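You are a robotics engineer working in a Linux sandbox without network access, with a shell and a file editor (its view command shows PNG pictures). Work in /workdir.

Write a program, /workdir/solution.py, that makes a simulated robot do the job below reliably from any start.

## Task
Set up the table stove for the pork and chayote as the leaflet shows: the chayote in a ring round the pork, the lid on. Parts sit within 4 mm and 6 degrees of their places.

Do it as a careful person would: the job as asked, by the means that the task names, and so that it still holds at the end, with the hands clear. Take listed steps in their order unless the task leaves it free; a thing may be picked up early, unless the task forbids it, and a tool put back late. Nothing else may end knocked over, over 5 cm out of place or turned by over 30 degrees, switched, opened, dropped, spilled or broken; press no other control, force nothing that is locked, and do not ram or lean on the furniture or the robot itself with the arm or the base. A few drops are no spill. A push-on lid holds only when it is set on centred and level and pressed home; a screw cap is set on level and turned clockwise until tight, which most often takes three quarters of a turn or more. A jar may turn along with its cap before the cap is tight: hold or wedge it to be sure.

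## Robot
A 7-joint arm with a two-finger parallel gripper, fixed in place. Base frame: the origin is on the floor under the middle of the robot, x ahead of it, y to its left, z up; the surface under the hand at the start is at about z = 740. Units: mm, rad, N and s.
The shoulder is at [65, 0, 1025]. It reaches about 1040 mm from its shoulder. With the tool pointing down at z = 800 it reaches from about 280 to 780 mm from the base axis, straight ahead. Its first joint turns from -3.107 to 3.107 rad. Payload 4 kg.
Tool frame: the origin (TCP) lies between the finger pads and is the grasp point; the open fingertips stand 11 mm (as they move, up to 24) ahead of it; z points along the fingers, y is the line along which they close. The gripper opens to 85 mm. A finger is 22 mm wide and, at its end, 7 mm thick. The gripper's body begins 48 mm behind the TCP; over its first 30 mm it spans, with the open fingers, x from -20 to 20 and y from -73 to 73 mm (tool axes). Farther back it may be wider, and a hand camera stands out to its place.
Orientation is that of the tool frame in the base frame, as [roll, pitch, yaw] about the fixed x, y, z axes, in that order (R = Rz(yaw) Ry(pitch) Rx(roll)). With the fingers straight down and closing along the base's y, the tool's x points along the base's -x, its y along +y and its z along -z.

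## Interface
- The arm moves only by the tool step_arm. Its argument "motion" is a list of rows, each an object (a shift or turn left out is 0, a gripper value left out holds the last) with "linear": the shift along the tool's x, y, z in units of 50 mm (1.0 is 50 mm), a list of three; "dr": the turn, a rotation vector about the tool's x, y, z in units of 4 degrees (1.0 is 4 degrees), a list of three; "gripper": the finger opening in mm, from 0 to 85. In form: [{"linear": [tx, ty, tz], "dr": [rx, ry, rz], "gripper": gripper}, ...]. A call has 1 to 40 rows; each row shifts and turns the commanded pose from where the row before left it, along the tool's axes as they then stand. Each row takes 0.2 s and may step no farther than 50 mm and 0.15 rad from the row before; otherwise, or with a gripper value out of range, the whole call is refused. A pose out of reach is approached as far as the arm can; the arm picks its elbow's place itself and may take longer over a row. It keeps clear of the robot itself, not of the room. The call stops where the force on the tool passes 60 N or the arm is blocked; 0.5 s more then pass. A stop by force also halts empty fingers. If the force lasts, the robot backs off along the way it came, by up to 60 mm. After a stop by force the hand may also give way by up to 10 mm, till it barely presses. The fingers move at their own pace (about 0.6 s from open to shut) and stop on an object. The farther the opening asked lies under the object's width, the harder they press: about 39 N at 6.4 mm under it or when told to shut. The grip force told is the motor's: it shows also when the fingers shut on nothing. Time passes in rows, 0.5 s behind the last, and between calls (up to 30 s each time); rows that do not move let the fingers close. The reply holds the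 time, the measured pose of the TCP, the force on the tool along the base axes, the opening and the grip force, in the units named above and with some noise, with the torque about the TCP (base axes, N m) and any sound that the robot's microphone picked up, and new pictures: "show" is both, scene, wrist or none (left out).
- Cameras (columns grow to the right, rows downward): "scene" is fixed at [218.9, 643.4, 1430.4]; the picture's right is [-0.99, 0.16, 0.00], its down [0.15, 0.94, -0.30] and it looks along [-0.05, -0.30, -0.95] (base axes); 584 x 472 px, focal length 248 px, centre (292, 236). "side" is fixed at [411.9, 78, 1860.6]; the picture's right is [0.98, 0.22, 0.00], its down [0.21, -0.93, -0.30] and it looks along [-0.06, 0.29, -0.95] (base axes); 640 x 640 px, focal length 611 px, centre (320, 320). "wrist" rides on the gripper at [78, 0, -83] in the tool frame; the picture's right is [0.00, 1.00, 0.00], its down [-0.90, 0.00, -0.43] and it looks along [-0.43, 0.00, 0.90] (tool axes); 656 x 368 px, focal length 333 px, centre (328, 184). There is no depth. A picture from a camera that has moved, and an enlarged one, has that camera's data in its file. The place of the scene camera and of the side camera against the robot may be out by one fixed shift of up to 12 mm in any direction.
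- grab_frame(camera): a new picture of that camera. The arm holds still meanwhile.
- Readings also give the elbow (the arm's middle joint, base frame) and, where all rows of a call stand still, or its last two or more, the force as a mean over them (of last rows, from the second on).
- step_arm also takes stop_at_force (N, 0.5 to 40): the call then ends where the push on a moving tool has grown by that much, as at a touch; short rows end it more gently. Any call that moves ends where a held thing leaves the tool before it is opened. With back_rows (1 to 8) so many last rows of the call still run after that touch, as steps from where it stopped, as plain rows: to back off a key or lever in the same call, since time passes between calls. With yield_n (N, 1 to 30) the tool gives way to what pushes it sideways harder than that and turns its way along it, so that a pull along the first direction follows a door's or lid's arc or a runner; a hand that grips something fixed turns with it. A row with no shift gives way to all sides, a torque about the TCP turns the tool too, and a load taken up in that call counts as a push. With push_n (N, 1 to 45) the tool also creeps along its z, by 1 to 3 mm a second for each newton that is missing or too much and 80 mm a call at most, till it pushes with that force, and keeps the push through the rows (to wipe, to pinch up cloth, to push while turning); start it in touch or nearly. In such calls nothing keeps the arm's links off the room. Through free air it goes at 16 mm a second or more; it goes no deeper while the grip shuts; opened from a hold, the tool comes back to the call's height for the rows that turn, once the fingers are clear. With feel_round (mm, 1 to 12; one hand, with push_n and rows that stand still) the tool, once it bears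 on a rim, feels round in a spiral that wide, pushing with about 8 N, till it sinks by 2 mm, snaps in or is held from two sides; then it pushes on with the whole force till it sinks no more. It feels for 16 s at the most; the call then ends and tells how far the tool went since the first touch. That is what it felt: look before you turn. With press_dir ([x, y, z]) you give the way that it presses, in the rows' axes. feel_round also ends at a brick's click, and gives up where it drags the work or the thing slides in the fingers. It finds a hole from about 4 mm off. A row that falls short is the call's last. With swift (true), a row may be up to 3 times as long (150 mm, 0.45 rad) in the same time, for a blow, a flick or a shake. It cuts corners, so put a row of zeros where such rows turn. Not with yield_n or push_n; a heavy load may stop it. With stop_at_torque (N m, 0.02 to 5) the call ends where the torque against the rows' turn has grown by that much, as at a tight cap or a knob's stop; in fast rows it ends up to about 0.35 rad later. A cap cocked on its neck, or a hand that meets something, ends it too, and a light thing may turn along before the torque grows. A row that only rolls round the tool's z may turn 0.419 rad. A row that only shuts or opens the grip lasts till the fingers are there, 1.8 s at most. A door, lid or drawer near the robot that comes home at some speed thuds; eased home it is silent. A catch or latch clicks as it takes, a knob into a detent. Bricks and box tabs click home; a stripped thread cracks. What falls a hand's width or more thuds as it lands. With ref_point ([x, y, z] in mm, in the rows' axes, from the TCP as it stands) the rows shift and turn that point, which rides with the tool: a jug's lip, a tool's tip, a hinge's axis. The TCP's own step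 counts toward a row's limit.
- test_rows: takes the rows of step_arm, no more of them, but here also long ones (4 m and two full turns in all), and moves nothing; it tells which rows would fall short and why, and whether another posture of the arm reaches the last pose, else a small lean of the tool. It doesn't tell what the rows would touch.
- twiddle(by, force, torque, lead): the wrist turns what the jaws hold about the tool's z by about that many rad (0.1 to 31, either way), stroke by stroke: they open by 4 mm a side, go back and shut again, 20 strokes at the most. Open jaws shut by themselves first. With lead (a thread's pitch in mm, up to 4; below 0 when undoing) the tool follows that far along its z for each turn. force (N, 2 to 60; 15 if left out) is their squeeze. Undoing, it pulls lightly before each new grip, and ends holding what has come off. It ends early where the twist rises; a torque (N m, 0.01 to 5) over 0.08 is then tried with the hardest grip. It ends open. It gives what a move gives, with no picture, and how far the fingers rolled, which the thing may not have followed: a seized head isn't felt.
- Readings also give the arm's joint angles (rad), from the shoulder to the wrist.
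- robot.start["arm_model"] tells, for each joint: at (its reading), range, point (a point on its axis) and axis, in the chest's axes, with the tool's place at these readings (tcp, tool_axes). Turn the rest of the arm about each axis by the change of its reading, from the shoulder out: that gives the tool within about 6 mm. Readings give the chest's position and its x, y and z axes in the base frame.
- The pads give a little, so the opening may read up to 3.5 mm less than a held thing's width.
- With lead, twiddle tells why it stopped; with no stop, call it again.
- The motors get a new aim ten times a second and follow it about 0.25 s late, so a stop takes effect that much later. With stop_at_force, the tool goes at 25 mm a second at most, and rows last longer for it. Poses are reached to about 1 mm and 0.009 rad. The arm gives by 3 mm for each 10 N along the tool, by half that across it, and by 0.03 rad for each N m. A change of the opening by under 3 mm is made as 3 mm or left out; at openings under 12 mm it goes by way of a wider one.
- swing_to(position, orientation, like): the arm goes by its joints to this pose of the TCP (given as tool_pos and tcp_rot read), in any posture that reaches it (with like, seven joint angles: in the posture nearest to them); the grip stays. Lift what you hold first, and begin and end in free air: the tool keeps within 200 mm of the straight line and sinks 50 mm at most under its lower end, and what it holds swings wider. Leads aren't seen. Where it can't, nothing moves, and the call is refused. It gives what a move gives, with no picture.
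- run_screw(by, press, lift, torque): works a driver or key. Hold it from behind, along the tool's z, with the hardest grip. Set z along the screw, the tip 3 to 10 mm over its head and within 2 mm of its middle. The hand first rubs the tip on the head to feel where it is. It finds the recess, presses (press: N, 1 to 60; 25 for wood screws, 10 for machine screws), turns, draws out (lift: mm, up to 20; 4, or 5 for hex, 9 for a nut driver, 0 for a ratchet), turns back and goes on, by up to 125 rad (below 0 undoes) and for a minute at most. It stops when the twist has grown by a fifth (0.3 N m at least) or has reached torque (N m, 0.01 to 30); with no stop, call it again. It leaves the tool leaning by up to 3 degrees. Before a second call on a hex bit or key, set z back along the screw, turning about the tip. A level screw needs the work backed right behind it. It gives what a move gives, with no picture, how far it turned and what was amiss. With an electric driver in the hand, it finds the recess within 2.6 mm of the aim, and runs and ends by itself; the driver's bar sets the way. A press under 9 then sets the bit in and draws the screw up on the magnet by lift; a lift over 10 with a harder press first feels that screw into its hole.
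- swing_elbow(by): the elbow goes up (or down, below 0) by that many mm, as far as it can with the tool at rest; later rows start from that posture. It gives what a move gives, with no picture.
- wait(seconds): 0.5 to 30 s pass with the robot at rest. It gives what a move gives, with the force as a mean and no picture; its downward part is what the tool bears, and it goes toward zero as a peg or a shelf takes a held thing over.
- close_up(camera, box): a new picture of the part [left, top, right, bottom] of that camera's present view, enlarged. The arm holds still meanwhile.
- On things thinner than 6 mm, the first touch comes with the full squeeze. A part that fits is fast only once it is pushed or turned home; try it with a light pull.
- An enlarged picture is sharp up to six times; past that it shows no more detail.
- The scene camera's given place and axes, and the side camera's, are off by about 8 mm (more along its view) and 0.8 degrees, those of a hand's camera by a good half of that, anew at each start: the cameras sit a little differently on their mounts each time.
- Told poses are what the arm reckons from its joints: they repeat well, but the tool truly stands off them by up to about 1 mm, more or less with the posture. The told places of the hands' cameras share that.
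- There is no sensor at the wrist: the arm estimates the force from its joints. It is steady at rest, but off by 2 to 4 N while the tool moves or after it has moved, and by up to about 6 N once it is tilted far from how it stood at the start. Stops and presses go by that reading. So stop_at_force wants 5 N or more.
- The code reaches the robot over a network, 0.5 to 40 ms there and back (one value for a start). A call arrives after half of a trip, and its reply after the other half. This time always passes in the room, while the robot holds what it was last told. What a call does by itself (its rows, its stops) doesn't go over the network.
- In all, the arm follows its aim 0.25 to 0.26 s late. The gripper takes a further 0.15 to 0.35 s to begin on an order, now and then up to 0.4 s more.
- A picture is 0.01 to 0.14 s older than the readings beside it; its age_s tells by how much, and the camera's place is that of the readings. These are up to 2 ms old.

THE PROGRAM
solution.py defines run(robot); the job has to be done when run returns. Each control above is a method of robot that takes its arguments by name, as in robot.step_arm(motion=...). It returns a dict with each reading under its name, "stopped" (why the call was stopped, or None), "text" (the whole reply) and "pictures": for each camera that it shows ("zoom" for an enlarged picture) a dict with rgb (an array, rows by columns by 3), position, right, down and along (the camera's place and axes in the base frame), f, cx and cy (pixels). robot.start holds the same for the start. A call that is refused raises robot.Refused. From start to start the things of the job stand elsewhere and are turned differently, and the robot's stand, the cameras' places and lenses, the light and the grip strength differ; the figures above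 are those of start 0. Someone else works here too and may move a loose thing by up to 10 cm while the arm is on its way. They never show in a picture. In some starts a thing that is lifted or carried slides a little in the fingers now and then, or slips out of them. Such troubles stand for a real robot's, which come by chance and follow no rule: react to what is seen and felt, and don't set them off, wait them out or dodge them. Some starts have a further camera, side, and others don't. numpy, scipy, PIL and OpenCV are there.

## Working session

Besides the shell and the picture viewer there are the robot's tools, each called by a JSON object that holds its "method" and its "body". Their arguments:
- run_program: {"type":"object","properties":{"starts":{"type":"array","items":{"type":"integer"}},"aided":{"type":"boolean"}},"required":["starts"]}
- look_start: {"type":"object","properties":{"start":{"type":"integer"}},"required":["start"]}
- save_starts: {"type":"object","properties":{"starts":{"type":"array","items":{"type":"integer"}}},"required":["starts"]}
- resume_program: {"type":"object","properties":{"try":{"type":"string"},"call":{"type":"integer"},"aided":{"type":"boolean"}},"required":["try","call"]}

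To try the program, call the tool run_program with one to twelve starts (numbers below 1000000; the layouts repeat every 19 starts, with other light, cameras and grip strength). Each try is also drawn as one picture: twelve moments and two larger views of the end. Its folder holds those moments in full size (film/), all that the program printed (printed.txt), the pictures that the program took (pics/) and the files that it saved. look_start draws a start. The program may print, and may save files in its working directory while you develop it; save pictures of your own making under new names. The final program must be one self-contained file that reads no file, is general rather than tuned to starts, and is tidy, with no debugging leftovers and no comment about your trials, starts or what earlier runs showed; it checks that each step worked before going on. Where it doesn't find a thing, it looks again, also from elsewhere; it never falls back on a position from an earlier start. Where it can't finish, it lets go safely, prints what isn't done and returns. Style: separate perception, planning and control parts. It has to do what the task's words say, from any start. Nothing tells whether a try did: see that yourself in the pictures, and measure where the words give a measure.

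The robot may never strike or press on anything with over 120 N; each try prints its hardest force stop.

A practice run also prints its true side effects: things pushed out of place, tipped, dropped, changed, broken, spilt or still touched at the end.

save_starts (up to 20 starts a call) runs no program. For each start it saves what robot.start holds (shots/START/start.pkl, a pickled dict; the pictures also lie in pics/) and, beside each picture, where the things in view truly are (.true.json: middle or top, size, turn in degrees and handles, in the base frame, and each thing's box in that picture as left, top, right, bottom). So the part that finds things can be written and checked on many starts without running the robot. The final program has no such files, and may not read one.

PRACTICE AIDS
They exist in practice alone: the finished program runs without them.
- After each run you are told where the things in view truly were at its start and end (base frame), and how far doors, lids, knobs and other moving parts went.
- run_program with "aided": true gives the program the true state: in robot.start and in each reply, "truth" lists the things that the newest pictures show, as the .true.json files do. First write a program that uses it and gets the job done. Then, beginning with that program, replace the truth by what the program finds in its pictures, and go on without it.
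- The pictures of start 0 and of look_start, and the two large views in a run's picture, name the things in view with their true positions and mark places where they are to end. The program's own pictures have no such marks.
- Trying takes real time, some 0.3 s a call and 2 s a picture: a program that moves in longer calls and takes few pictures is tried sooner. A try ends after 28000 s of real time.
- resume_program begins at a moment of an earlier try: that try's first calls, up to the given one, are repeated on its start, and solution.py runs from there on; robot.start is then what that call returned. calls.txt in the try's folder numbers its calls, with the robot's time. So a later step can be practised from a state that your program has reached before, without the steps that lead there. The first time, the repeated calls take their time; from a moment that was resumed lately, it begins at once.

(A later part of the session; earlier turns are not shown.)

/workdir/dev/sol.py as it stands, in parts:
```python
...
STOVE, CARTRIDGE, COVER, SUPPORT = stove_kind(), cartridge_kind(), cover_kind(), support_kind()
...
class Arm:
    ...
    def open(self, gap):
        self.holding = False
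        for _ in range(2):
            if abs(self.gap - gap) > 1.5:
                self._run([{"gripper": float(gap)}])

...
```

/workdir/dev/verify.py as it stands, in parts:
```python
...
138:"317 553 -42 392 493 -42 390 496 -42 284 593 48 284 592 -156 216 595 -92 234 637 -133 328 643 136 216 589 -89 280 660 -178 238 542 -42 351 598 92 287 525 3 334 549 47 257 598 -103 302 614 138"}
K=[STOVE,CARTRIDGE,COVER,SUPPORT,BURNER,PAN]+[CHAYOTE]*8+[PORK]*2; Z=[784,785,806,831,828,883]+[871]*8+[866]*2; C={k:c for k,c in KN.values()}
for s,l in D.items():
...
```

{"method": "run_program", "body": {"starts": [140,141,142,143,144,145,146,147,148,149,150,151]}}

```text
start 140: the program ran to its end; ended at 1377 s after 691 calls; force stops 0; side effects: none; picture: runs/043_start140/film.png
truly, at the start (base frame, mm): table stove middle [457.0, 526.0, 784.0], turned -50.0 degrees; gas cartridge middle [136.0, 578.0, 783.0], turned -44.0 degrees; cartridge cover middle [673.0, 4.0, 780.0], turned -143.0 degrees; stove pan support middle [504.0, 163.0, 771.0], turned -53.0 degrees; brass burner head middle [820.0, 163.0, 758.0], turned 158.0 degrees; small deep pan middle [111.0, 767.0, 781.0], turned -44.0 degrees; raw chayote piece middle [247.0, 498.0, 764.0], turned 45.0 degrees; raw chayote piece middle [201.0, 452.0, 764.0], turned 53.0 degrees; raw chayote piece middle [281.0, 463.0, 764.0], turned 37.0 degrees; raw chayote piece middle [236.0, 418.0, 764.0], turned 45.0 degrees; raw chayote piece middle [315.0, 429.0, 764.0], turned 53.0 degrees; raw chayote piece middle [270.0, 383.0, 764.0], turned 37.0 degrees; raw chayote piece middle [350.0, 394.0, 764.0], turned 45.0 degrees; raw chayote piece middle [355.0, 255.0, 764.0], turned 0.0 degrees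; pork collar piece middle [385.0, 359.0, 759.0], turned 37.0 degrees; pork collar piece middle [297.0, 298.0, 754.0], turned 134.0 degrees
truly, at the end (base frame, mm): table stove middle [457.0, 526.0, 784.0], turned -50.0 degrees; gas cartridge middle [525.0, 458.0, 785.0], turned -49.0 degrees; cartridge cover middle [524.0, 459.0, 806.0], turned -50.0 degrees; stove pan support middle [431.0, 569.0, 831.0], turned 40.0 degrees; brass burner head middle [431.0, 569.0, 828.0], turned -177.0 degrees; small deep pan middle [365.0, 581.0, 883.0], turned -100.0 degrees; raw chayote piece middle [379.0, 526.0, 871.0], turned -49.0 degrees; raw chayote piece middle [437.0, 636.0, 871.0], turned 173.0 degrees; raw chayote piece middle [475.0, 517.0, 871.0], turned 41.0 degrees; raw chayote piece middle [498.0, 563.0, 871.0], turned 83.0 degrees; raw chayote piece middle [425.0, 501.0, 871.0], turned -3.0 degrees; raw chayote piece middle [389.0, 621.0, 871.0], turned -142.0 degrees; raw chayote piece middle [364.0, 576.0, 871.0], turned -95.0 degrees; raw chayote piece middle [482.0, 612.0, 871.0], turned 128.0 degrees; pork collar piece middle [452.0, 588.0, 866.0], turned 131.0 degrees; pork collar piece middle [435.0, 543.0, 866.0], turned 9.0 degrees
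The stove is set up; each part was measured in its place.

start 141: the program ran to its end; ended at 1335 s after 645 calls; force stops 0; side effects: none; picture: runs/043_start141/film.png
truly, at the start (base frame, mm): table stove middle [430.0, 571.0, 784.0], turned -39.0 degrees; gas cartridge middle [210.0, 602.0, 773.0], turned -51.0 degrees; cartridge cover middle [620.0, 103.0, 782.0], turned -43.0 degrees; stove pan support middle [469.0, 220.0, 771.0], turned -43.0 degrees; brass burner head middle [810.0, 253.0, 758.0], turned 52.0 degrees; small deep pan middle [55.0, 814.0, 781.0], turned -45.0 degrees; raw chayote piece middle [217.0, 537.0, 764.0], turned 42.0 degrees; raw chayote piece middle [169.0, 494.0, 764.0], turned 50.0 degrees; raw chayote piece middle [249.0, 500.0, 764.0], turned 34.0 degrees; raw chayote piece middle [202.0, 457.0, 764.0], turned 42.0 degrees; raw chayote piece middle [282.0, 464.0, 764.0], turned 50.0 degrees; raw chayote piece middle [234.0, 421.0, 764.0], turned 34.0 degrees; raw chayote piece middle [314.0, 428.0, 764.0], turned 42.0 degrees; raw chayote piece middle [267.0, 385.0, 764.0], turned 49.0 degrees; pork collar piece middle [347.0, 391.0, 759.0], turned 34.0 degrees; pork collar piece middle [336.0, 304.0, 759.0], turned -98.0 degrees
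truly, at the end (base frame, mm): table stove middle [430.0, 571.0, 784.0], turned -39.0 degrees; gas cartridge middle [509.0, 515.0, 785.0], turned 141.0 degrees; cartridge cover middle [507.0, 518.0, 806.0], turned -39.0 degrees; stove pan support middle [397.0, 607.0, 831.0], turned 51.0 degrees; brass burner head middle [396.0, 608.0, 828.0], turned 90.0 degrees; small deep pan middle [328.0, 607.0, 883.0], turned -89.0 degrees; raw chayote piece middle [356.0, 554.0, 871.0], turned -42.0 degrees; raw chayote piece middle [438.0, 660.0, 871.0], turned 138.0 degrees; raw chayote piece middle [404.0, 540.0, 871.0], turned 6.0 degrees; raw chayote piece middle [387.0, 675.0, 871.0], turned -176.0 degrees; raw chayote piece middle [329.0, 600.0, 871.0], turned -83.0 degrees; raw chayote piece middle [463.0, 615.0, 871.0], turned 92.0 degrees; raw chayote piece middle [449.0, 565.0, 871.0], turned 53.0 degrees; raw chayote piece middle [345.0, 650.0, 871.0], turned -132.0 degrees; pork collar piece middle [413.0, 630.0, 866.0], turned 141.0 degrees; pork collar piece middle [369.0, 612.0, 866.0], turned -100.0 degrees
The stove is set up; each part was measured in its place.

start 142: the program ran to its end; ended at 1357 s after 624 calls; force stops 0; side effects: none; picture: runs/043_start142/film.png
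truly, at the start (base frame, mm): table stove middle [352.0, 582.0, 784.0], turned -43.0 degrees; gas cartridge middle [30.0, 614.0, 783.0], turned -44.0 degrees; cartridge cover middle [548.0, 101.0, 782.0], turned -46.0 degrees; stove pan support middle [399.0, 201.0, 771.0], turned -124.0 degrees; brass burner head middle [731.0, 278.0, 758.0], turned -14.0 degrees; small deep pan middle [6.0, 803.0, 781.0], turned -44.0 degrees; raw chayote piece middle [140.0, 533.0, 764.0], turned 45.0 degrees; raw chayote piece middle [107.0, 448.0, 764.0], turned -94.0 degrees; raw chayote piece middle [175.0, 499.0, 764.0], turned 37.0 degrees; raw chayote piece middle [278.0, 302.0, 764.0], turned -111.0 degrees; raw chayote piece middle [209.0, 464.0, 764.0], turned 53.0 degrees; raw chayote piece middle [164.0, 419.0, 764.0], turned 37.0 degrees; raw chayote piece middle [244.0, 429.0, 764.0], turned 45.0 degrees; raw chayote piece middle [199.0, 384.0, 764.0], turned 53.0 degrees; pork collar piece middle [278.0, 394.0, 759.0], turned 37.0 degrees; pork collar piece middle [222.0, 333.0, 759.0], turned -117.0 degrees
truly, at the end (base frame, mm): table stove middle [352.0, 582.0, 784.0], turned -43.0 degrees; gas cartridge middle [426.0, 521.0, 785.0], turned -43.0 degrees; cartridge cover middle [425.0, 522.0, 806.0], turned -43.0 degrees; stove pan support middle [322.0, 622.0, 831.0], turned -44.0 degrees; brass burner head middle [321.0, 621.0, 828.0], turned 17.0 degrees; small deep pan middle [253.0, 625.0, 883.0], turned -94.0 degrees; raw chayote piece middle [254.0, 620.0, 871.0], turned -89.0 degrees; raw chayote piece middle [319.0, 688.0, 871.0], turned 178.0 degrees; raw chayote piece middle [370.0, 575.0, 871.0], turned 47.0 degrees; raw chayote piece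 middle [274.0, 667.0, 871.0], turned -135.0 degrees; raw chayote piece middle [323.0, 555.0, 871.0], turned 1.0 degrees; raw chayote piece middle [368.0, 670.0, 871.0], turned 135.0 degrees; raw chayote piece middle [276.0, 572.0, 871.0], turned -45.0 degrees; raw chayote piece middle [388.0, 623.0, 871.0], turned 89.0 degrees; pork collar piece middle [295.0, 628.0, 866.0], turned -104.0 degrees; pork collar piece middle [340.0, 641.0, 866.0], turned 136.0 degrees
The stove is set up; each part was measured in its place.

start 143: the program ran to its end; ended at 393 s after 198 calls; force stops 0; side effects: none; picture: runs/043_start143/film.png
truly, at the start (base frame, mm): table stove middle [341.0, 505.0, 784.0], turned -37.0 degrees; gas cartridge middle [22.0, 538.0, 783.0], turned -45.0 degrees; cartridge cover middle [562.0, 40.0, 782.0], turned -43.0 degrees; stove pan support middle [382.0, 123.0, 771.0], turned 139.0 degrees; brass burner head middle [717.0, 142.0, 758.0], turned 26.0 degrees; small deep pan middle [-1.0, 727.0, 781.0], turned -45.0 degrees; raw chayote piece middle [142.0, 475.0, 764.0], turned 154.0 degrees; raw chayote piece middle [95.0, 417.0, 764.0], turned 53.0 degrees; raw chayote piece middle [175.0, 428.0, 764.0], turned 37.0 degrees; raw chayote piece middle [130.0, 383.0, 764.0], turned 45.0 degrees; raw chayote piece middle [209.0, 393.0, 764.0], turned 53.0 degrees; raw chayote piece middle [164.0, 348.0, 764.0], turned 37.0 degrees; raw chayote piece middle [244.0, 359.0, 764.0], turned 45.0 degrees; raw chayote piece middle [199.0, 313.0, 764.0], turned 53.0 degrees; pork collar piece middle [278.0, 324.0, 759.0], turned 37.0 degrees; pork collar piece middle [209.0, 240.0, 753.0], turned 138.0 degrees
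truly, at the end (base frame, mm): table stove middle [341.0, 505.0, 784.0], turned -37.0 degrees; gas cartridge middle [422.0, 453.0, 785.0], turned -37.0 degrees; cartridge cover middle [496.0, 244.0, 807.0], turned -44.0 degrees; stove pan support middle [382.0, 123.0, 771.0], turned 139.0 degrees; brass burner head middle [717.0, 143.0, 758.0], turned 26.0 degrees; small deep pan middle [-1.0, 727.0, 781.0], turned -45.0 degrees; raw chayote piece middle [142.0, 475.0, 764.0], turned 154.0 degrees; raw chayote piece middle [95.0, 417.0, 764.0], turned 53.0 degrees; raw chayote piece middle [175.0, 428.0, 764.0], turned 37.0 degrees; raw chayote piece middle [130.0, 383.0, 764.0], turned 45.0 degrees; raw chayote piece middle [209.0, 393.0, 764.0], turned 53.0 degrees; raw chayote piece middle [164.0, 348.0, 764.0], turned 37.0 degrees; raw chayote piece middle [244.0, 359.0, 764.0], turned 45.0 degrees; raw chayote piece middle [199.0, 313.0, 764.0], turned 53.0 degrees; pork collar piece middle [278.0, 324.0, 759.0], turned 37.0 degrees; pork collar piece middle [209.0, 240.0, 753.0], turned 138.0 degrees
Not done: cartridge cover, pan support, burner head, pan, chayote piece, pork piece, lid (a cartridge cover was not found).

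start 144: the program ran to its end; ended at 1276 s after 634 calls; force stops 0; side effects: none; picture: runs/043_start144/film.png
truly, at the start (base frame, mm): table stove middle [404.0, 580.0, 784.0], turned -53.0 degrees; gas cartridge middle [86.0, 616.0, 783.0], turned -47.0 degrees; cartridge cover middle [653.0, 70.0, 778.0], turned -84.0 degrees; stove pan support middle [465.0, 202.0, 771.0], turned 165.0 degrees; brass burner head middle [796.0, 210.0, 757.0], turned 45.0 degrees; small deep pan middle [69.0, 805.0, 781.0], turned -47.0 degrees; raw chayote piece middle [211.0, 533.0, 764.0], turned 45.0 degrees; raw chayote piece middle [140.0, 472.0, 764.0], turned 113.0 degrees; raw chayote piece middle [246.0, 499.0, 764.0], turned 37.0 degrees; raw chayote piece middle [200.0, 453.0, 764.0], turned 45.0 degrees; raw chayote piece middle [280.0, 464.0, 764.0], turned 53.0 degrees; raw chayote piece middle [235.0, 419.0, 764.0], turned 37.0 degrees; raw chayote piece middle [351.0, 418.0, 764.0], turned 126.0 degrees; raw chayote piece middle [269.0, 384.0, 764.0], turned 53.0 degrees; pork collar piece middle [340.0, 297.0, 759.0], turned -30.0 degrees; pork collar piece middle [304.0, 349.0, 759.0], turned 45.0 degrees
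truly, at the end (base frame, mm): table stove middle [404.0, 580.0, 784.0], turned -53.0 degrees; gas cartridge middle [467.0, 509.0, 785.0], turned -53.0 degrees; cartridge cover middle [466.0, 510.0, 806.0], turned -52.0 degrees; stove pan support middle [380.0, 625.0, 831.0], turned -142.0 degrees; brass burner head middle [379.0, 625.0, 828.0], turned 175.0 degrees; small deep pan middle [313.0, 639.0, 883.0], turned -103.0 degrees; raw chayote piece middle [370.0, 556.0, 871.0], turned -7.0 degrees; raw chayote piece middle [433.0, 665.0, 871.0], turned 123.0 degrees; raw chayote piece middle [311.0, 633.0, 871.0], turned -96.0 degrees; raw chayote piece middle [446.0, 616.0, 871.0], turned 82.0 degrees; raw chayote piece middle [326.0, 583.0, 871.0], turned -53.0 degrees; raw chayote piece middle [339.0, 678.0, 871.0], turned -145.0 degrees; raw chayote piece middle [389.0, 692.0, 871.0], turned 169.0 degrees; raw chayote piece middle [420.0, 571.0, 871.0], turned 36.0 degrees; pork collar piece middle [355.0, 634.0, 866.0], turned -114.0 degrees; pork collar piece middle [401.0, 641.0, 866.0], turned 127.0 degrees
The stove is set up; each part was measured in its place.

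start 145: the program ran to its end; ended at 1328 s after 633 calls; force stops 0; side effects: none; picture: runs/043_start145/film.png
truly, at the start (base frame, mm): table stove middle [393.0, 471.0, 784.0], turned -46.0 degrees; gas cartridge middle [66.0, 508.0, 783.0], turned -46.0 degrees; cartridge cover middle [629.0, -44.0, 780.0], turned 112.0 degrees; stove pan support middle [443.0, 139.0, 771.0], turned -45.0 degrees; brass burner head middle [810.0, 214.0, 758.0], turned -123.0 degrees; small deep pan middle [49.0, 697.0, 781.0], turned -46.0 degrees; raw chayote piece middle [167.0, 420.0, 764.0], turned 50.0 degrees; raw chayote piece middle [127.0, 370.0, 764.0], turned 58.0 degrees; raw chayote piece middle [205.0, 388.0, 764.0], turned 42.0 degrees; raw chayote piece middle [164.0, 339.0, 764.0], turned 50.0 degrees; raw chayote piece middle [242.0, 357.0, 764.0], turned 58.0 degrees; raw chayote piece middle [202.0, 308.0, 764.0], turned 42.0 degrees; raw chayote piece middle [339.0, 310.0, 764.0], turned 147.0 degrees; raw chayote piece middle [239.0, 277.0, 764.0], turned 58.0 degrees; pork collar piece middle [314.0, 210.0, 759.0], turned -82.0 degrees; pork collar piece middle [277.0, 245.0, 759.0], turned 51.0 degrees
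truly, at the end (base frame, mm): table stove middle [393.0, 471.0, 784.0], turned -46.0 degrees; gas cartridge middle [464.0, 406.0, 785.0], turned -46.0 degrees; cartridge cover middle [463.0, 408.0, 806.0], turned -46.0 degrees; stove pan support middle [364.0, 512.0, 831.0], turned 44.0 degrees; brass burner head middle [364.0, 512.0, 828.0], turned -95.0 degrees; small deep pan middle [296.0, 519.0, 883.0], turned -96.0 degrees; raw chayote piece middle [317.0, 561.0, 871.0], turned -137.0 degrees; raw chayote piece middle [364.0, 579.0, 871.0], turned 178.0 degrees; raw chayote piece middle [296.0, 512.0, 871.0], turned -94.0 degrees; raw chayote piece middle [430.0, 511.0, 871.0], turned 87.0 degrees; raw chayote piece middle [316.0, 465.0, 871.0], turned -48.0 degrees; raw chayote piece middle [410.0, 464.0, 871.0], turned 41.0 degrees; raw chayote piece middle [412.0, 559.0, 871.0], turned 132.0 degrees; raw chayote piece middle [362.0, 444.0, 871.0], turned -3.0 degrees; pork collar piece middle [337.0, 519.0, 866.0], turned -106.0 degrees; pork collar piece middle [383.0, 530.0, 866.0], turned 133.0 degrees
The stove is set up; each part was measured in its place.

start 146: the program ran to its end; ended at 1520 s after 705 calls; force stops 0; side effects: none; picture: runs/043_start146/film.png
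truly, at the start (base frame, mm): table stove middle [324.0, 534.0, 784.0], turned -44.0 degrees; gas cartridge middle [-21.0, 581.0, 783.0], turned -50.0 degrees; cartridge cover middle [573.0, 34.0, 779.0], turned 140.0 degrees; stove pan support middle [368.0, 168.0, 771.0], turned 120.0 degrees; brass burner head middle [732.0, 230.0, 758.0], turned -41.0 degrees; small deep pan middle [-28.0, 770.0, 781.0], turned -50.0 degrees; raw chayote piece middle [114.0, 520.0, 764.0], turned 30.0 degrees; raw chayote piece middle [60.0, 452.0, 764.0], turned 53.0 degrees; raw chayote piece middle [140.0, 463.0, 764.0], turned 37.0 degrees; raw chayote piece middle [94.0, 418.0, 764.0], turned 45.0 degrees; raw chayote piece middle [174.0, 429.0, 764.0], turned 53.0 degrees; raw chayote piece middle [129.0, 383.0, 764.0], turned 37.0 degrees; raw chayote piece middle [209.0, 394.0, 764.0], turned 45.0 degrees; raw chayote piece middle [163.0, 349.0, 764.0], turned 53.0 degrees; pork collar piece middle [294.0, 328.0, 759.0], turned 20.0 degrees; pork collar piece middle [198.0, 314.0, 759.0], turned 45.0 degrees
truly, at the end (base frame, mm): table stove middle [324.0, 534.0, 784.0], turned -44.0 degrees; gas cartridge middle [397.0, 472.0, 785.0], turned -44.0 degrees; cartridge cover middle [396.0, 474.0, 806.0], turned -44.0 degrees; stove pan support middle [294.0, 574.0, 831.0], turned -135.0 degrees; brass burner head middle [294.0, 573.0, 828.0], turned -10.0 degrees; small deep pan middle [226.0, 579.0, 883.0], turned -95.0 degrees; raw chayote piece middle [247.0, 526.0, 871.0], turned -46.0 degrees; raw chayote piece middle [340.0, 621.0, 871.0], turned 134.0 degrees; raw chayote piece middle [246.0, 620.0, 871.0], turned -136.0 degrees; raw chayote piece middle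 [293.0, 641.0, 871.0], turned 179.0 degrees; raw chayote piece middle [227.0, 574.0, 871.0], turned -91.0 degrees; raw chayote piece middle [360.0, 576.0, 871.0], turned 90.0 degrees; raw chayote piece middle [295.0, 505.0, 871.0], turned 1.0 degrees; raw chayote piece middle [343.0, 527.0, 871.0], turned 44.0 degrees; pork collar piece middle [267.0, 581.0, 866.0], turned -105.0 degrees; pork collar piece middle [314.0, 593.0, 866.0], turned 135.0 degrees
The stove is set up; each part was measured in its place.

start 147: the program ran to its end; ended at 1496 s after 750 calls; force stops 0; side effects: none; picture: runs/043_start147/film.png
truly, at the start (base frame, mm): table stove middle [420.0, 590.0, 784.0], turned -45.0 degrees; gas cartridge middle [113.0, 614.0, 783.0], turned -43.0 degrees; cartridge cover middle [595.0, 76.0, 780.0], turned -157.0 degrees; stove pan support middle [478.0, 245.0, 771.0], turned -45.0 degrees; brass burner head middle [747.0, 255.0, 758.0], turned 42.0 degrees; small deep pan middle [85.0, 802.0, 781.0], turned -43.0 degrees; raw chayote piece middle [211.0, 533.0, 764.0], turned 45.0 degrees; raw chayote piece middle [166.0, 488.0, 764.0], turned 53.0 degrees; raw chayote piece middle [246.0, 499.0, 764.0], turned 37.0 degrees; raw chayote piece middle [200.0, 453.0, 764.0], turned 45.0 degrees; raw chayote piece middle [280.0, 464.0, 764.0], turned 53.0 degrees; raw chayote piece middle [254.0, 406.0, 764.0], turned -38.0 degrees; raw chayote piece middle [315.0, 429.0, 764.0], turned 45.0 degrees; raw chayote piece middle [346.0, 263.0, 759.0], turned 48.0 degrees; pork collar piece middle [349.0, 394.0, 759.0], turned 37.0 degrees; pork collar piece middle [268.0, 327.0, 755.0], turned 43.0 degrees
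truly, at the end (base frame, mm): table stove middle [420.0, 590.0, 784.0], turned -45.0 degrees; gas cartridge middle [493.0, 527.0, 785.0], turned -45.0 degrees; cartridge cover middle [492.0, 529.0, 806.0], turned -44.0 degrees; stove pan support middle [390.0, 630.0, 831.0], turned 45.0 degrees; brass burner head middle [390.0, 630.0, 828.0], turned 86.0 degrees; small deep pan middle [323.0, 634.0, 883.0], turned -95.0 degrees; raw chayote piece middle [343.0, 677.0, 871.0], turned -138.0 degrees; raw chayote piece middle [437.0, 678.0, 871.0], turned 132.0 degrees; raw chayote piece middle [322.0, 629.0, 871.0], turned -88.0 degrees; raw chayote piece middle [457.0, 630.0, 871.0], turned 89.0 degrees; raw chayote piece middle [391.0, 561.0, 871.0], turned 2.0 degrees; raw chayote piece middle [390.0, 696.0, 871.0], turned 178.0 degrees; raw chayote piece middle [439.0, 583.0, 871.0], turned 44.0 degrees; raw chayote piece middle [343.0, 581.0, 871.0], turned -44.0 degrees; pork collar piece middle [364.0, 637.0, 866.0], turned -107.0 degrees; pork collar piece middle [397.0, 603.0, 866.0], turned 15.0 degrees
The stove is set up; each part was measured in its place.

start 148: the program ran to its end; ended at 1467 s after 729 calls; force stops 0; side effects: none; picture: runs/043_start148/film.png
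truly, at the start (base frame, mm): table stove middle [553.0, 51.0, 784.0], turned -92.0 degrees; gas cartridge middle [350.0, 312.0, 783.0], turned -92.0 degrees; cartridge cover middle [336.0, -451.0, 780.0], turned 29.0 degrees; stove pan support middle [361.0, -215.0, 771.0], turned -90.0 degrees; brass burner head middle [480.0, -428.0, 758.0], turned 172.0 degrees; small deep pan middle [584.0, 469.0, 781.0], turned 173.0 degrees; raw chayote piece middle [376.0, 178.0, 764.0], turned 0.0 degrees; raw chayote piece middle [312.0, 178.0, 764.0], turned 8.0 degrees; raw chayote piece middle [376.0, 129.0, 764.0], turned -8.0 degrees; raw chayote piece middle [246.0, -93.0, 753.0], turned -94.0 degrees; raw chayote piece middle [376.0, 80.0, 764.0], turned 8.0 degrees; raw chayote piece middle [304.0, 104.0, 764.0], turned 112.0 degrees; raw chayote piece middle [376.0, 31.0, 764.0], turned 0.0 degrees; raw chayote piece middle [265.0, 35.0, 759.0], turned -83.0 degrees; pork collar piece middle [376.0, -18.0, 759.0], turned -8.0 degrees; pork collar piece middle [312.0, -18.0, 759.0], turned 0.0 degrees
truly, at the end (base frame, mm): table stove middle [553.0, 51.0, 784.0], turned -92.0 degrees; gas cartridge middle [557.0, -46.0, 785.0], turned -91.0 degrees; cartridge cover middle [558.0, -43.0, 806.0], turned -92.0 degrees; stove pan support middle [561.0, 100.0, 831.0], turned -2.0 degrees; brass burner head middle [562.0, 99.0, 828.0], turned -129.0 degrees; small deep pan middle [521.0, 154.0, 883.0], turned -141.0 degrees; raw chayote piece middle [565.0, 168.0, 871.0], turned 177.0 degrees; raw chayote piece middle [612.0, 147.0, 871.0], turned 132.0 degrees; raw chayote piece middle [561.0, 32.0, 871.0], turned -1.0 degrees; raw chayote piece middle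 [496.0, 102.0, 871.0], turned -94.0 degrees; raw chayote piece middle [517.0, 149.0, 871.0], turned -136.0 degrees; raw chayote piece middle [609.0, 53.0, 871.0], turned 42.0 degrees; raw chayote piece middle [632.0, 99.0, 871.0], turned 89.0 degrees; raw chayote piece middle [513.0, 53.0, 871.0], turned -49.0 degrees; pork collar piece middle [590.0, 99.0, 866.0], turned 88.0 degrees; pork collar piece middle [549.0, 76.0, 866.0], turned -32.0 degrees
The stove is set up; each part was measured in its place.

start 149: the program ran to its end; ended at 1277 s after 620 calls; force stops 0; side effects: none; picture: runs/043_start149/film.png
truly, at the start (base frame, mm): table stove middle [571.0, 251.0, 784.0], turned -90.0 degrees; gas cartridge middle [358.0, 524.0, 783.0], turned -91.0 degrees; cartridge cover middle [399.0, -245.0, 782.0], turned -92.0 degrees; stove pan support middle [291.0, -29.0, 771.0], turned -96.0 degrees; brass burner head middle [564.0, -245.0, 758.0], turned -10.0 degrees; small deep pan middle [637.0, 640.0, 781.0], turned 79.0 degrees; raw chayote piece middle [381.0, 374.0, 764.0], turned 3.0 degrees; raw chayote piece middle [318.0, 381.0, 764.0], turned -161.0 degrees; raw chayote piece middle [384.0, 325.0, 764.0], turned -5.0 degrees; raw chayote piece middle [320.0, 322.0, 764.0], turned 3.0 degrees; raw chayote piece middle [386.0, 276.0, 764.0], turned 11.0 degrees; raw chayote piece middle [322.0, 273.0, 764.0], turned -5.0 degrees; raw chayote piece middle [389.0, 228.0, 764.0], turned 3.0 degrees; raw chayote piece middle [332.0, 183.0, 764.0], turned -85.0 degrees; pork collar piece middle [391.0, 179.0, 759.0], turned -5.0 degrees; pork collar piece middle [310.0, 124.0, 759.0], turned 61.0 degrees
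truly, at the end (base frame, mm): table stove middle [571.0, 251.0, 784.0], turned -90.0 degrees; gas cartridge middle [579.0, 155.0, 785.0], turned -89.0 degrees; cartridge cover middle [579.0, 158.0, 806.0], turned -90.0 degrees; stove pan support middle [578.0, 302.0, 831.0], turned 90.0 degrees; brass burner head middle [578.0, 301.0, 828.0], turned 21.0 degrees; small deep pan middle [533.0, 353.0, 883.0], turned -140.0 degrees; raw chayote piece middle [529.0, 347.0, 871.0], turned -134.0 degrees; raw chayote piece middle [625.0, 348.0, 871.0], turned 135.0 degrees; raw chayote piece middle [531.0, 253.0, 871.0], turned -46.0 degrees; raw chayote piece middle [625.0, 254.0, 871.0], turned 43.0 degrees; raw chayote piece middle [510.0, 300.0, 871.0], turned -91.0 degrees; raw chayote piece middle [579.0, 234.0, 871.0], turned -2.0 degrees; raw chayote piece middle [646.0, 302.0, 871.0], turned 90.0 degrees; raw chayote piece middle [576.0, 367.0, 871.0], turned 179.0 degrees; pork collar piece middle [605.0, 300.0, 866.0], turned 90.0 degrees; pork collar piece middle [564.0, 277.0, 866.0], turned -30.0 degrees
The stove is set up; each part was measured in its place.

start 150: the program ran to its end; ended at 1271 s after 663 calls; force stops 0; side effects: none; picture: runs/043_start150/film.png
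truly, at the start (base frame, mm): table stove middle [567.0, 95.0, 784.0], turned -90.0 degrees; gas cartridge middle [344.0, 366.0, 783.0], turned -93.0 degrees; cartridge cover middle [380.0, -377.0, 782.0], turned -89.0 degrees; stove pan support middle [360.0, -230.0, 771.0], turned -180.0 degrees; brass burner head middle [613.0, -414.0, 757.0], turned -161.0 degrees; small deep pan middle [468.0, 510.0, 781.0], turned -93.0 degrees; raw chayote piece middle [376.0, 228.0, 764.0], turned 0.0 degrees; raw chayote piece middle [311.0, 241.0, 764.0], turned 145.0 degrees; raw chayote piece middle [376.0, 179.0, 764.0], turned -8.0 degrees; raw chayote piece middle [312.0, 179.0, 764.0], turned 0.0 degrees; raw chayote piece middle [376.0, 130.0, 764.0], turned 8.0 degrees; raw chayote piece middle [312.0, 130.0, 764.0], turned -8.0 degrees; raw chayote piece middle [376.0, 81.0, 764.0], turned 0.0 degrees; raw chayote piece middle [309.0, 18.0, 764.0], turned -42.0 degrees; pork collar piece middle [376.0, 32.0, 759.0], turned -8.0 degrees; pork collar piece middle [308.0, -44.0, 759.0], turned 90.0 degrees
truly, at the end (base frame, mm): table stove middle [567.0, 95.0, 784.0], turned -90.0 degrees; gas cartridge middle [574.0, 0.0, 785.0], turned -90.0 degrees; cartridge cover middle [574.0, 1.0, 806.0], turned -90.0 degrees; stove pan support middle [574.0, 146.0, 831.0], turned -90.0 degrees; brass burner head middle [574.0, 145.0, 828.0], turned -167.0 degrees; small deep pan middle [531.0, 198.0, 883.0], turned -140.0 degrees; raw chayote piece middle [623.0, 193.0, 871.0], turned 134.0 degrees; raw chayote piece middle [526.0, 193.0, 871.0], turned -136.0 degrees; raw chayote piece middle [574.0, 213.0, 871.0], turned 179.0 degrees; raw chayote piece middle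 [623.0, 99.0, 871.0], turned 44.0 degrees; raw chayote piece middle [527.0, 97.0, 871.0], turned -46.0 degrees; raw chayote piece middle [575.0, 78.0, 871.0], turned 0.0 degrees; raw chayote piece middle [506.0, 145.0, 871.0], turned -90.0 degrees; raw chayote piece middle [642.0, 148.0, 871.0], turned 88.0 degrees; pork collar piece middle [602.0, 146.0, 866.0], turned 90.0 degrees; pork collar piece middle [561.0, 169.0, 866.0], turned -150.0 degrees
The stove is set up; each part was measured in its place.

start 151: the program ran to its end; ended at 1579 s after 761 calls; force stops 0; side effects: none; picture: runs/043_start151/film.png
truly, at the start (base frame, mm): table stove middle [354.0, 540.0, 784.0], turned -48.0 degrees; gas cartridge middle [57.0, 592.0, 783.0], turned -46.0 degrees; cartridge cover middle [739.0, 153.0, 779.0], turned -126.0 degrees; stove pan support middle [443.0, 209.0, 771.0], turned -45.0 degrees; brass burner head middle [786.0, 286.0, 758.0], turned 41.0 degrees; small deep pan middle [22.0, 786.0, 781.0], turned -46.0 degrees; raw chayote piece middle [176.0, 498.0, 764.0], turned 45.0 degrees; raw chayote piece middle [88.0, 430.0, 759.0], turned 139.0 degrees; raw chayote piece middle [210.0, 463.0, 764.0], turned 37.0 degrees; raw chayote piece middle [165.0, 418.0, 764.0], turned 45.0 degrees; raw chayote piece middle [245.0, 429.0, 764.0], turned 53.0 degrees; raw chayote piece middle [200.0, 383.0, 764.0], turned 37.0 degrees; raw chayote piece middle [279.0, 394.0, 764.0], turned 45.0 degrees; raw chayote piece middle [219.0, 299.0, 759.0], turned 141.0 degrees; pork collar piece middle [314.0, 359.0, 759.0], turned 37.0 degrees; pork collar piece middle [305.0, 258.0, 759.0], turned -22.0 degrees
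truly, at the end (base frame, mm): table stove middle [354.0, 540.0, 784.0], turned -48.0 degrees; gas cartridge middle [423.0, 474.0, 785.0], turned -48.0 degrees; cartridge cover middle [422.0, 476.0, 806.0], turned -48.0 degrees; stove pan support middle [326.0, 583.0, 831.0], turned 42.0 degrees; brass burner head middle [326.0, 582.0, 828.0], turned 62.0 degrees; small deep pan middle [260.0, 592.0, 883.0], turned -98.0 degrees; raw chayote piece middle [282.0, 631.0, 871.0], turned -140.0 degrees; raw chayote piece middle [258.0, 586.0, 871.0], turned -92.0 degrees; raw chayote piece middle [323.0, 517.0, 871.0], turned -4.0 degrees; raw chayote piece middle [377.0, 629.0, 871.0], turned 131.0 degrees; raw chayote piece middle [372.0, 533.0, 871.0], turned 43.0 degrees; raw chayote piece middle [330.0, 650.0, 871.0], turned 175.0 degrees; raw chayote piece middle [395.0, 579.0, 871.0], turned 88.0 degrees; raw chayote piece middle [277.0, 538.0, 871.0], turned -48.0 degrees; pork collar piece middle [348.0, 602.0, 866.0], turned 132.0 degrees; pork collar piece middle [332.0, 556.0, 866.0], turned 11.0 degrees
The stove is set up; each part was measured in its place.
```

```bash
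cd /workdir/dev
python - <<'E'
s=open('verify.py').read(); a=s.index('D={'); b=s.index('K=[STOVE')
open('verify043.py','w').write(s[:a]+'''D={
140:"457 526 -50 525 458 -49 524 459 -50 431 569 40 431 569 -177 365 581 -100 379 526 -49 437 636 173 475 517 41 498 563 83 425 501 -3 389 621 -142 364 576 -95 482 612 128 452 588 131 435 543 9",
141:"430 571 -39 509 515 141 507 518 -39 397 607 51 396 608 90 328 607 -89 356 554 -42 438 660 138 404 540 6 387 675 -176 329 600 -83 463 615 92 449 565 53 345 650 -132 413 630 141 369 612 -100",
142:"352 582 -43 426 521 -43 425 522 -43 322 622 -44 321 621 17 253 625 -94 254 620 -89 319 688 178 370 575 47 274 667 -135 323 555 1 368 670 135 276 572 -45 388 623 89 295 628 -104 340 641 136",
144:"404 580 -53 467 509 -53 466 510 -52 380 625 -142 379 625 175 313 639 -103 370 556 -7 433 665 123 311 633 -96 446 616 82 326 583 -53 339 678 -145 389 692 169 420 571 36 355 634 -114 401 641 127",
145:"393 471 -46 464 406 -46 463 408 -46 364 512 44 364 512 -95 296 519 -96 317 561 -137 364 579 178 296 512 -94 430 511 87 316 465 -48 410 464 41 412 559 132 362 444 -3 337 519 -106 383 530 133",
146:"324 534 -44 397 472 -44 396 474 -44 294 574 -135 294 573 -10 226 579 -95 247 526 -46 340 621 134 246 620 -136 293 641 179 227 574 -91 360 576 90 295 505 1 343 527 44 267 581 -105 314 593 135",
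147:"420 590 -45 493 527 -45 492 529 -44 390 630 45 390 630 86 323 634 -95 343 677 -138 437 678 132 322 629 -88 457 630 89 391 561 2 390 696 178 439 583 44 343 581 -44 364 637 -107 397 603 15",
148:"553 51 -92 557 -46 -91 558 -43 -92 561 100 -2 562 99 -129 521 154 -141 565 168 177 612 147 132 561 32 -1 496 102 -94 517 149 -136 609 53 42 632 99 89 513 53 -49 590 99 88 549 76 -32",
149:"571 251 -90 579 155 -89 579 158 -90 578 302 90 578 301 21 533 353 -140 529 347 -134 625 348 135 531 253 -46 625 254 43 510 300 -91 579 234 -2 646 302 90 576 367 179 605 300 90 564 277 -30",
150:"567 95 -90 574 0 -90 574 1 -90 574 146 -90 574 145 -167 531 198 -140 623 193 134 526 193 -136 574 213 179 623 99 44 527 97 -46 575 78 0 506 145 -90 642 148 88 602 146 90 561 169 -150",
151:"354 540 -48 423 474 -48 422 476 -48 326 583 42 326 582 62 260 592 -98 282 631 -140 258 586 -92 323 517 -4 377 629 131 372 533 43 330 650 175 395 579 88 277 538 -48 348 602 132 332 556 11"}
'''+s[b:])
E
python verify043.py; ls ../runs/043_start143/pics | grep png | tail -45 | tr '\n' ' '; cat strip.py; cat mont.py
```

```text
140 cartr 2.4/1 cover 1.5/0 suppo 0.8/0 head 0.8/0 pan 1.3/0 chayo 2.3/2 pork 2.1/1 | food vs pan 1.6/2
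141 cartr 0.7/180 cover 0.4/0 suppo 1.7/0 head 0.5/0 pan 0.3/0 chayo 3.3/4 pork 1.2/1 | food vs pan 3.5/4
142 cartr 0.3/0 cover 1.4/0 suppo 2.0/1 head 0.8/0 pan 0.9/1 chayo 3.3/4 pork 1.4/1 | food vs pan 2.8/3
144 cartr 2.1/0 cover 0.5/1 suppo 1.0/1 head 1.0/0 pan 0.8/0 chayo 1.6/4 pork 0.8/1 | food vs pan 1.6/4
145 cartr 0.1/0 cover 0.6/0 suppo 0.7/0 head 0.7/0 pan 0.2/0 chayo 1.4/3 pork 0.6/1 | food vs pan 1.6/3
146 cartr 0.4/0 cover 0.1/0 suppo 1.1/1 head 1.3/0 pan 0.7/1 chayo 2.3/2 pork 2.4/1 | food vs pan 3.0/1
147 cartr 1.1/0 cover 1.0/1 suppo 0.5/0 head 0.5/0 pan 2.3/0 chayo 2.1/3 pork 1.3/2 | food vs pan 2.9/3
148 cartr 1.6/1 cover 1.3/0 suppo 1.0/0 head 1.7/0 pan 1.9/1 chayo 2.7/2 pork 2.4/0 | food vs pan 2.5/3
149 cartr 2.0/1 cover 1.1/0 suppo 1.0/0 head 0.0/0 pan 1.6/0 chayo 2.6/2 pork 1.0/0 | food vs pan 2.6/2
150 cartr 1.4/0 cover 0.5/0 suppo 1.0/0 head 0.0/0 pan 1.3/0 chayo 3.0/2 pork 1.4/0 | food vs pan 1.7/2
151 cartr 1.4/0 cover 0.8/0 suppo 1.2/0 head 0.3/0 pan 1.3/0 chayo 2.9/2 pork 3.0/1 | food vs pan 2.0/2
112_zoom.png 115_wrist.png 118_wrist.png 122_wrist.png 132_zoom.png 134_zoom.png 136_zoom.png 138_zoom.png 140_zoom.png 143_zoom.png 147_wrist.png 149_wrist.png 158_wrist.png 160_wrist.png 162_wrist.png 165_zoom.png 167_zoom.png 170_zoom.png 172_wrist.png 174_wrist.png 177_wrist.png 179_wrist.png 181_wrist.png 183_wrist.png 185_wrist.png 188_wrist.png 190_wrist.png 192_wrist.png 194_wrist.png 197_wrist.png 200_wrist.png 202_wrist.png 204_wrist.png 207_wrist.png 209_wrist.png 211_wrist.png 213_wrist.png 215_wrist.png 217_wrist.png 219_wrist.png 221_wrist.png 225_wrist.png 227_wrist.png 229_wrist.png 231_wrist.png import glob,cv2,numpy as np,sys
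rows=[]
for a in sys.argv[2:]:
    s,lo,hi=a.split(':'); d=sorted(glob.glob(f'/workdir/runs/{s}' if '_' in s else f'/workdir/runs/*_start{s}'))[-1]; ims=[]
    for f in sorted(glob.glob(d+'/pics/*.png')):
        n=f.split('/')[-1]
        if int(lo)<=int(n[:3])<=int(hi):
            im=cv2.resize(cv2.imread(f),(328,184),interpolation=cv2.INTER_AREA); cv2.putText(im,s[-3:]+' '+n[:5],(3,15),0,0.55,(0,0,255),2); ims.append(im)
    ims+=[np.zeros_like(ims[0])]*(-len(ims)%6)
    rows+=[np.hstack(ims[i:i+6]) for i in range(0,len(ims),6)]
cv2.imwrite(sys.argv[1],np.vstack(rows))
import sys,cv2,numpy as np
def mont(files,out,cols=3,size=None,label=True):
    ims=[]
    for f in files:
        im=cv2.imread(f) if isinstance(f,str) else f
        if size:
            s=size/max(im.shape[:2]); im=cv2.resize(im,None,fx=s,fy=s,interpolation=cv2.INTER_AREA if s<1 else cv2.INTER_CUBIC)
        im=im.copy()
        if label and isinstance(f,str): cv2.putText(im,f[-32:],(3,12),0,0.4,(0,255,255),1)
        ims.append(im)
    h=max(i.shape[0] for i in ims); w=max(i.shape[1] for i in ims)
    rows=(len(ims)+cols-1)//cols
    M=np.zeros((rows*h,cols*w,3),np.uint8)
    for k,i in enumerate(ims):
        M[k//cols*h:k//cols*h+i.shape[0],k%cols*w:k%cols*w+i.shape[1]]=i
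    cv2.imwrite(out,M)
if __name__=='__main__':
    mont(sys.argv[4:],sys.argv[1],int(sys.argv[2]),int(sys.argv[3]) or None)
```

View /workdir/runs/043_start143/film.png

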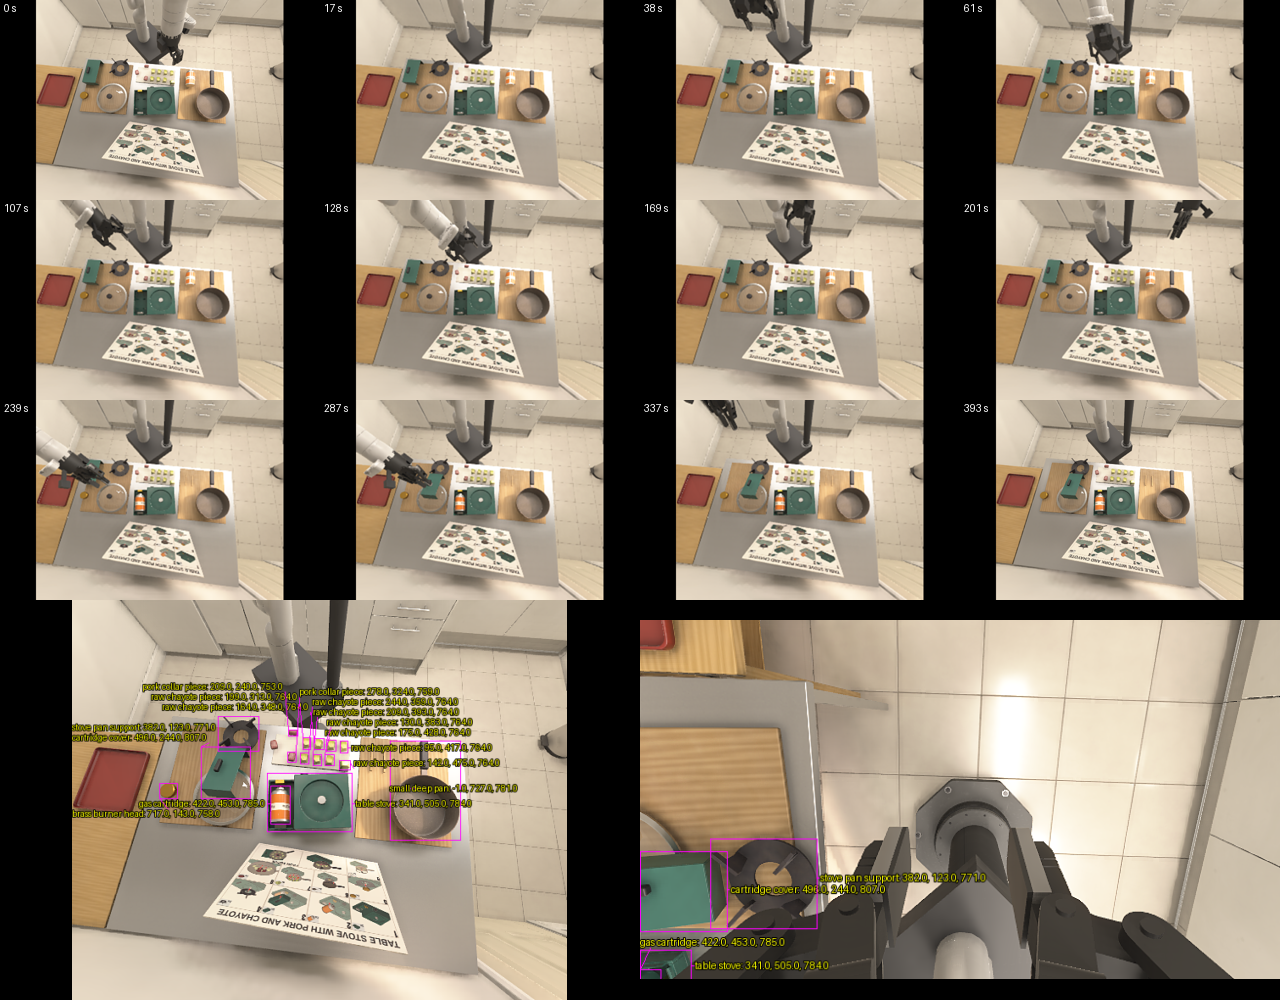

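```bash
cd /workdir/dev; python strip.py /tmp/a.png 043_start143:147:170; cat ../runs/043_start143/pics/160_wrist.json; sed -n 118,150p ../runs/043_start143/calls.txt | tr '\n' ';'
```

```text
{"position": [394.4, 202.8, 1249.6], "right": [0.5201, -0.8541, -0.0073], "down": [-0.8506, -0.5171, -0.0949], "along": [0.0773, 0.0555, -0.9954], "f": 333.1, "cx": 328.0, "cy": 184.0, "age_s": 0.116}118 257.8 s step_arm;119 259.9 s step_arm;120 259.9 s grab_frame;121 263.7 s step_arm;122 263.7 s grab_frame;123 265.2 s step_arm;124 267.1 s step_arm;125 270.3 s step_arm;126 271.4 s step_arm;127 273.1 s step_arm;128 274.2 s step_arm;129 276.1 s step_arm;130 276.2 s grab_frame;131 277.7 s step_arm;132 277.8 s grab_frame;133 279.5 s step_arm;134 279.5 s grab_frame;135 286.6 s step_arm;136 286.6 s close_up;137 288.5 s step_arm;138 288.5 s close_up;139 293.2 s step_arm;140 295.7 s swing_to;141 295.7 s close_up;142 298.4 s step_arm;143 298.4 s grab_frame;144 300.6 s step_arm;145 300.6 s grab_frame;146 302.7 s step_arm;147 302.8 s grab_frame;148 312.1 s step_arm;149 312.1 s grab_frame;150 313.9 s step_arm;
```

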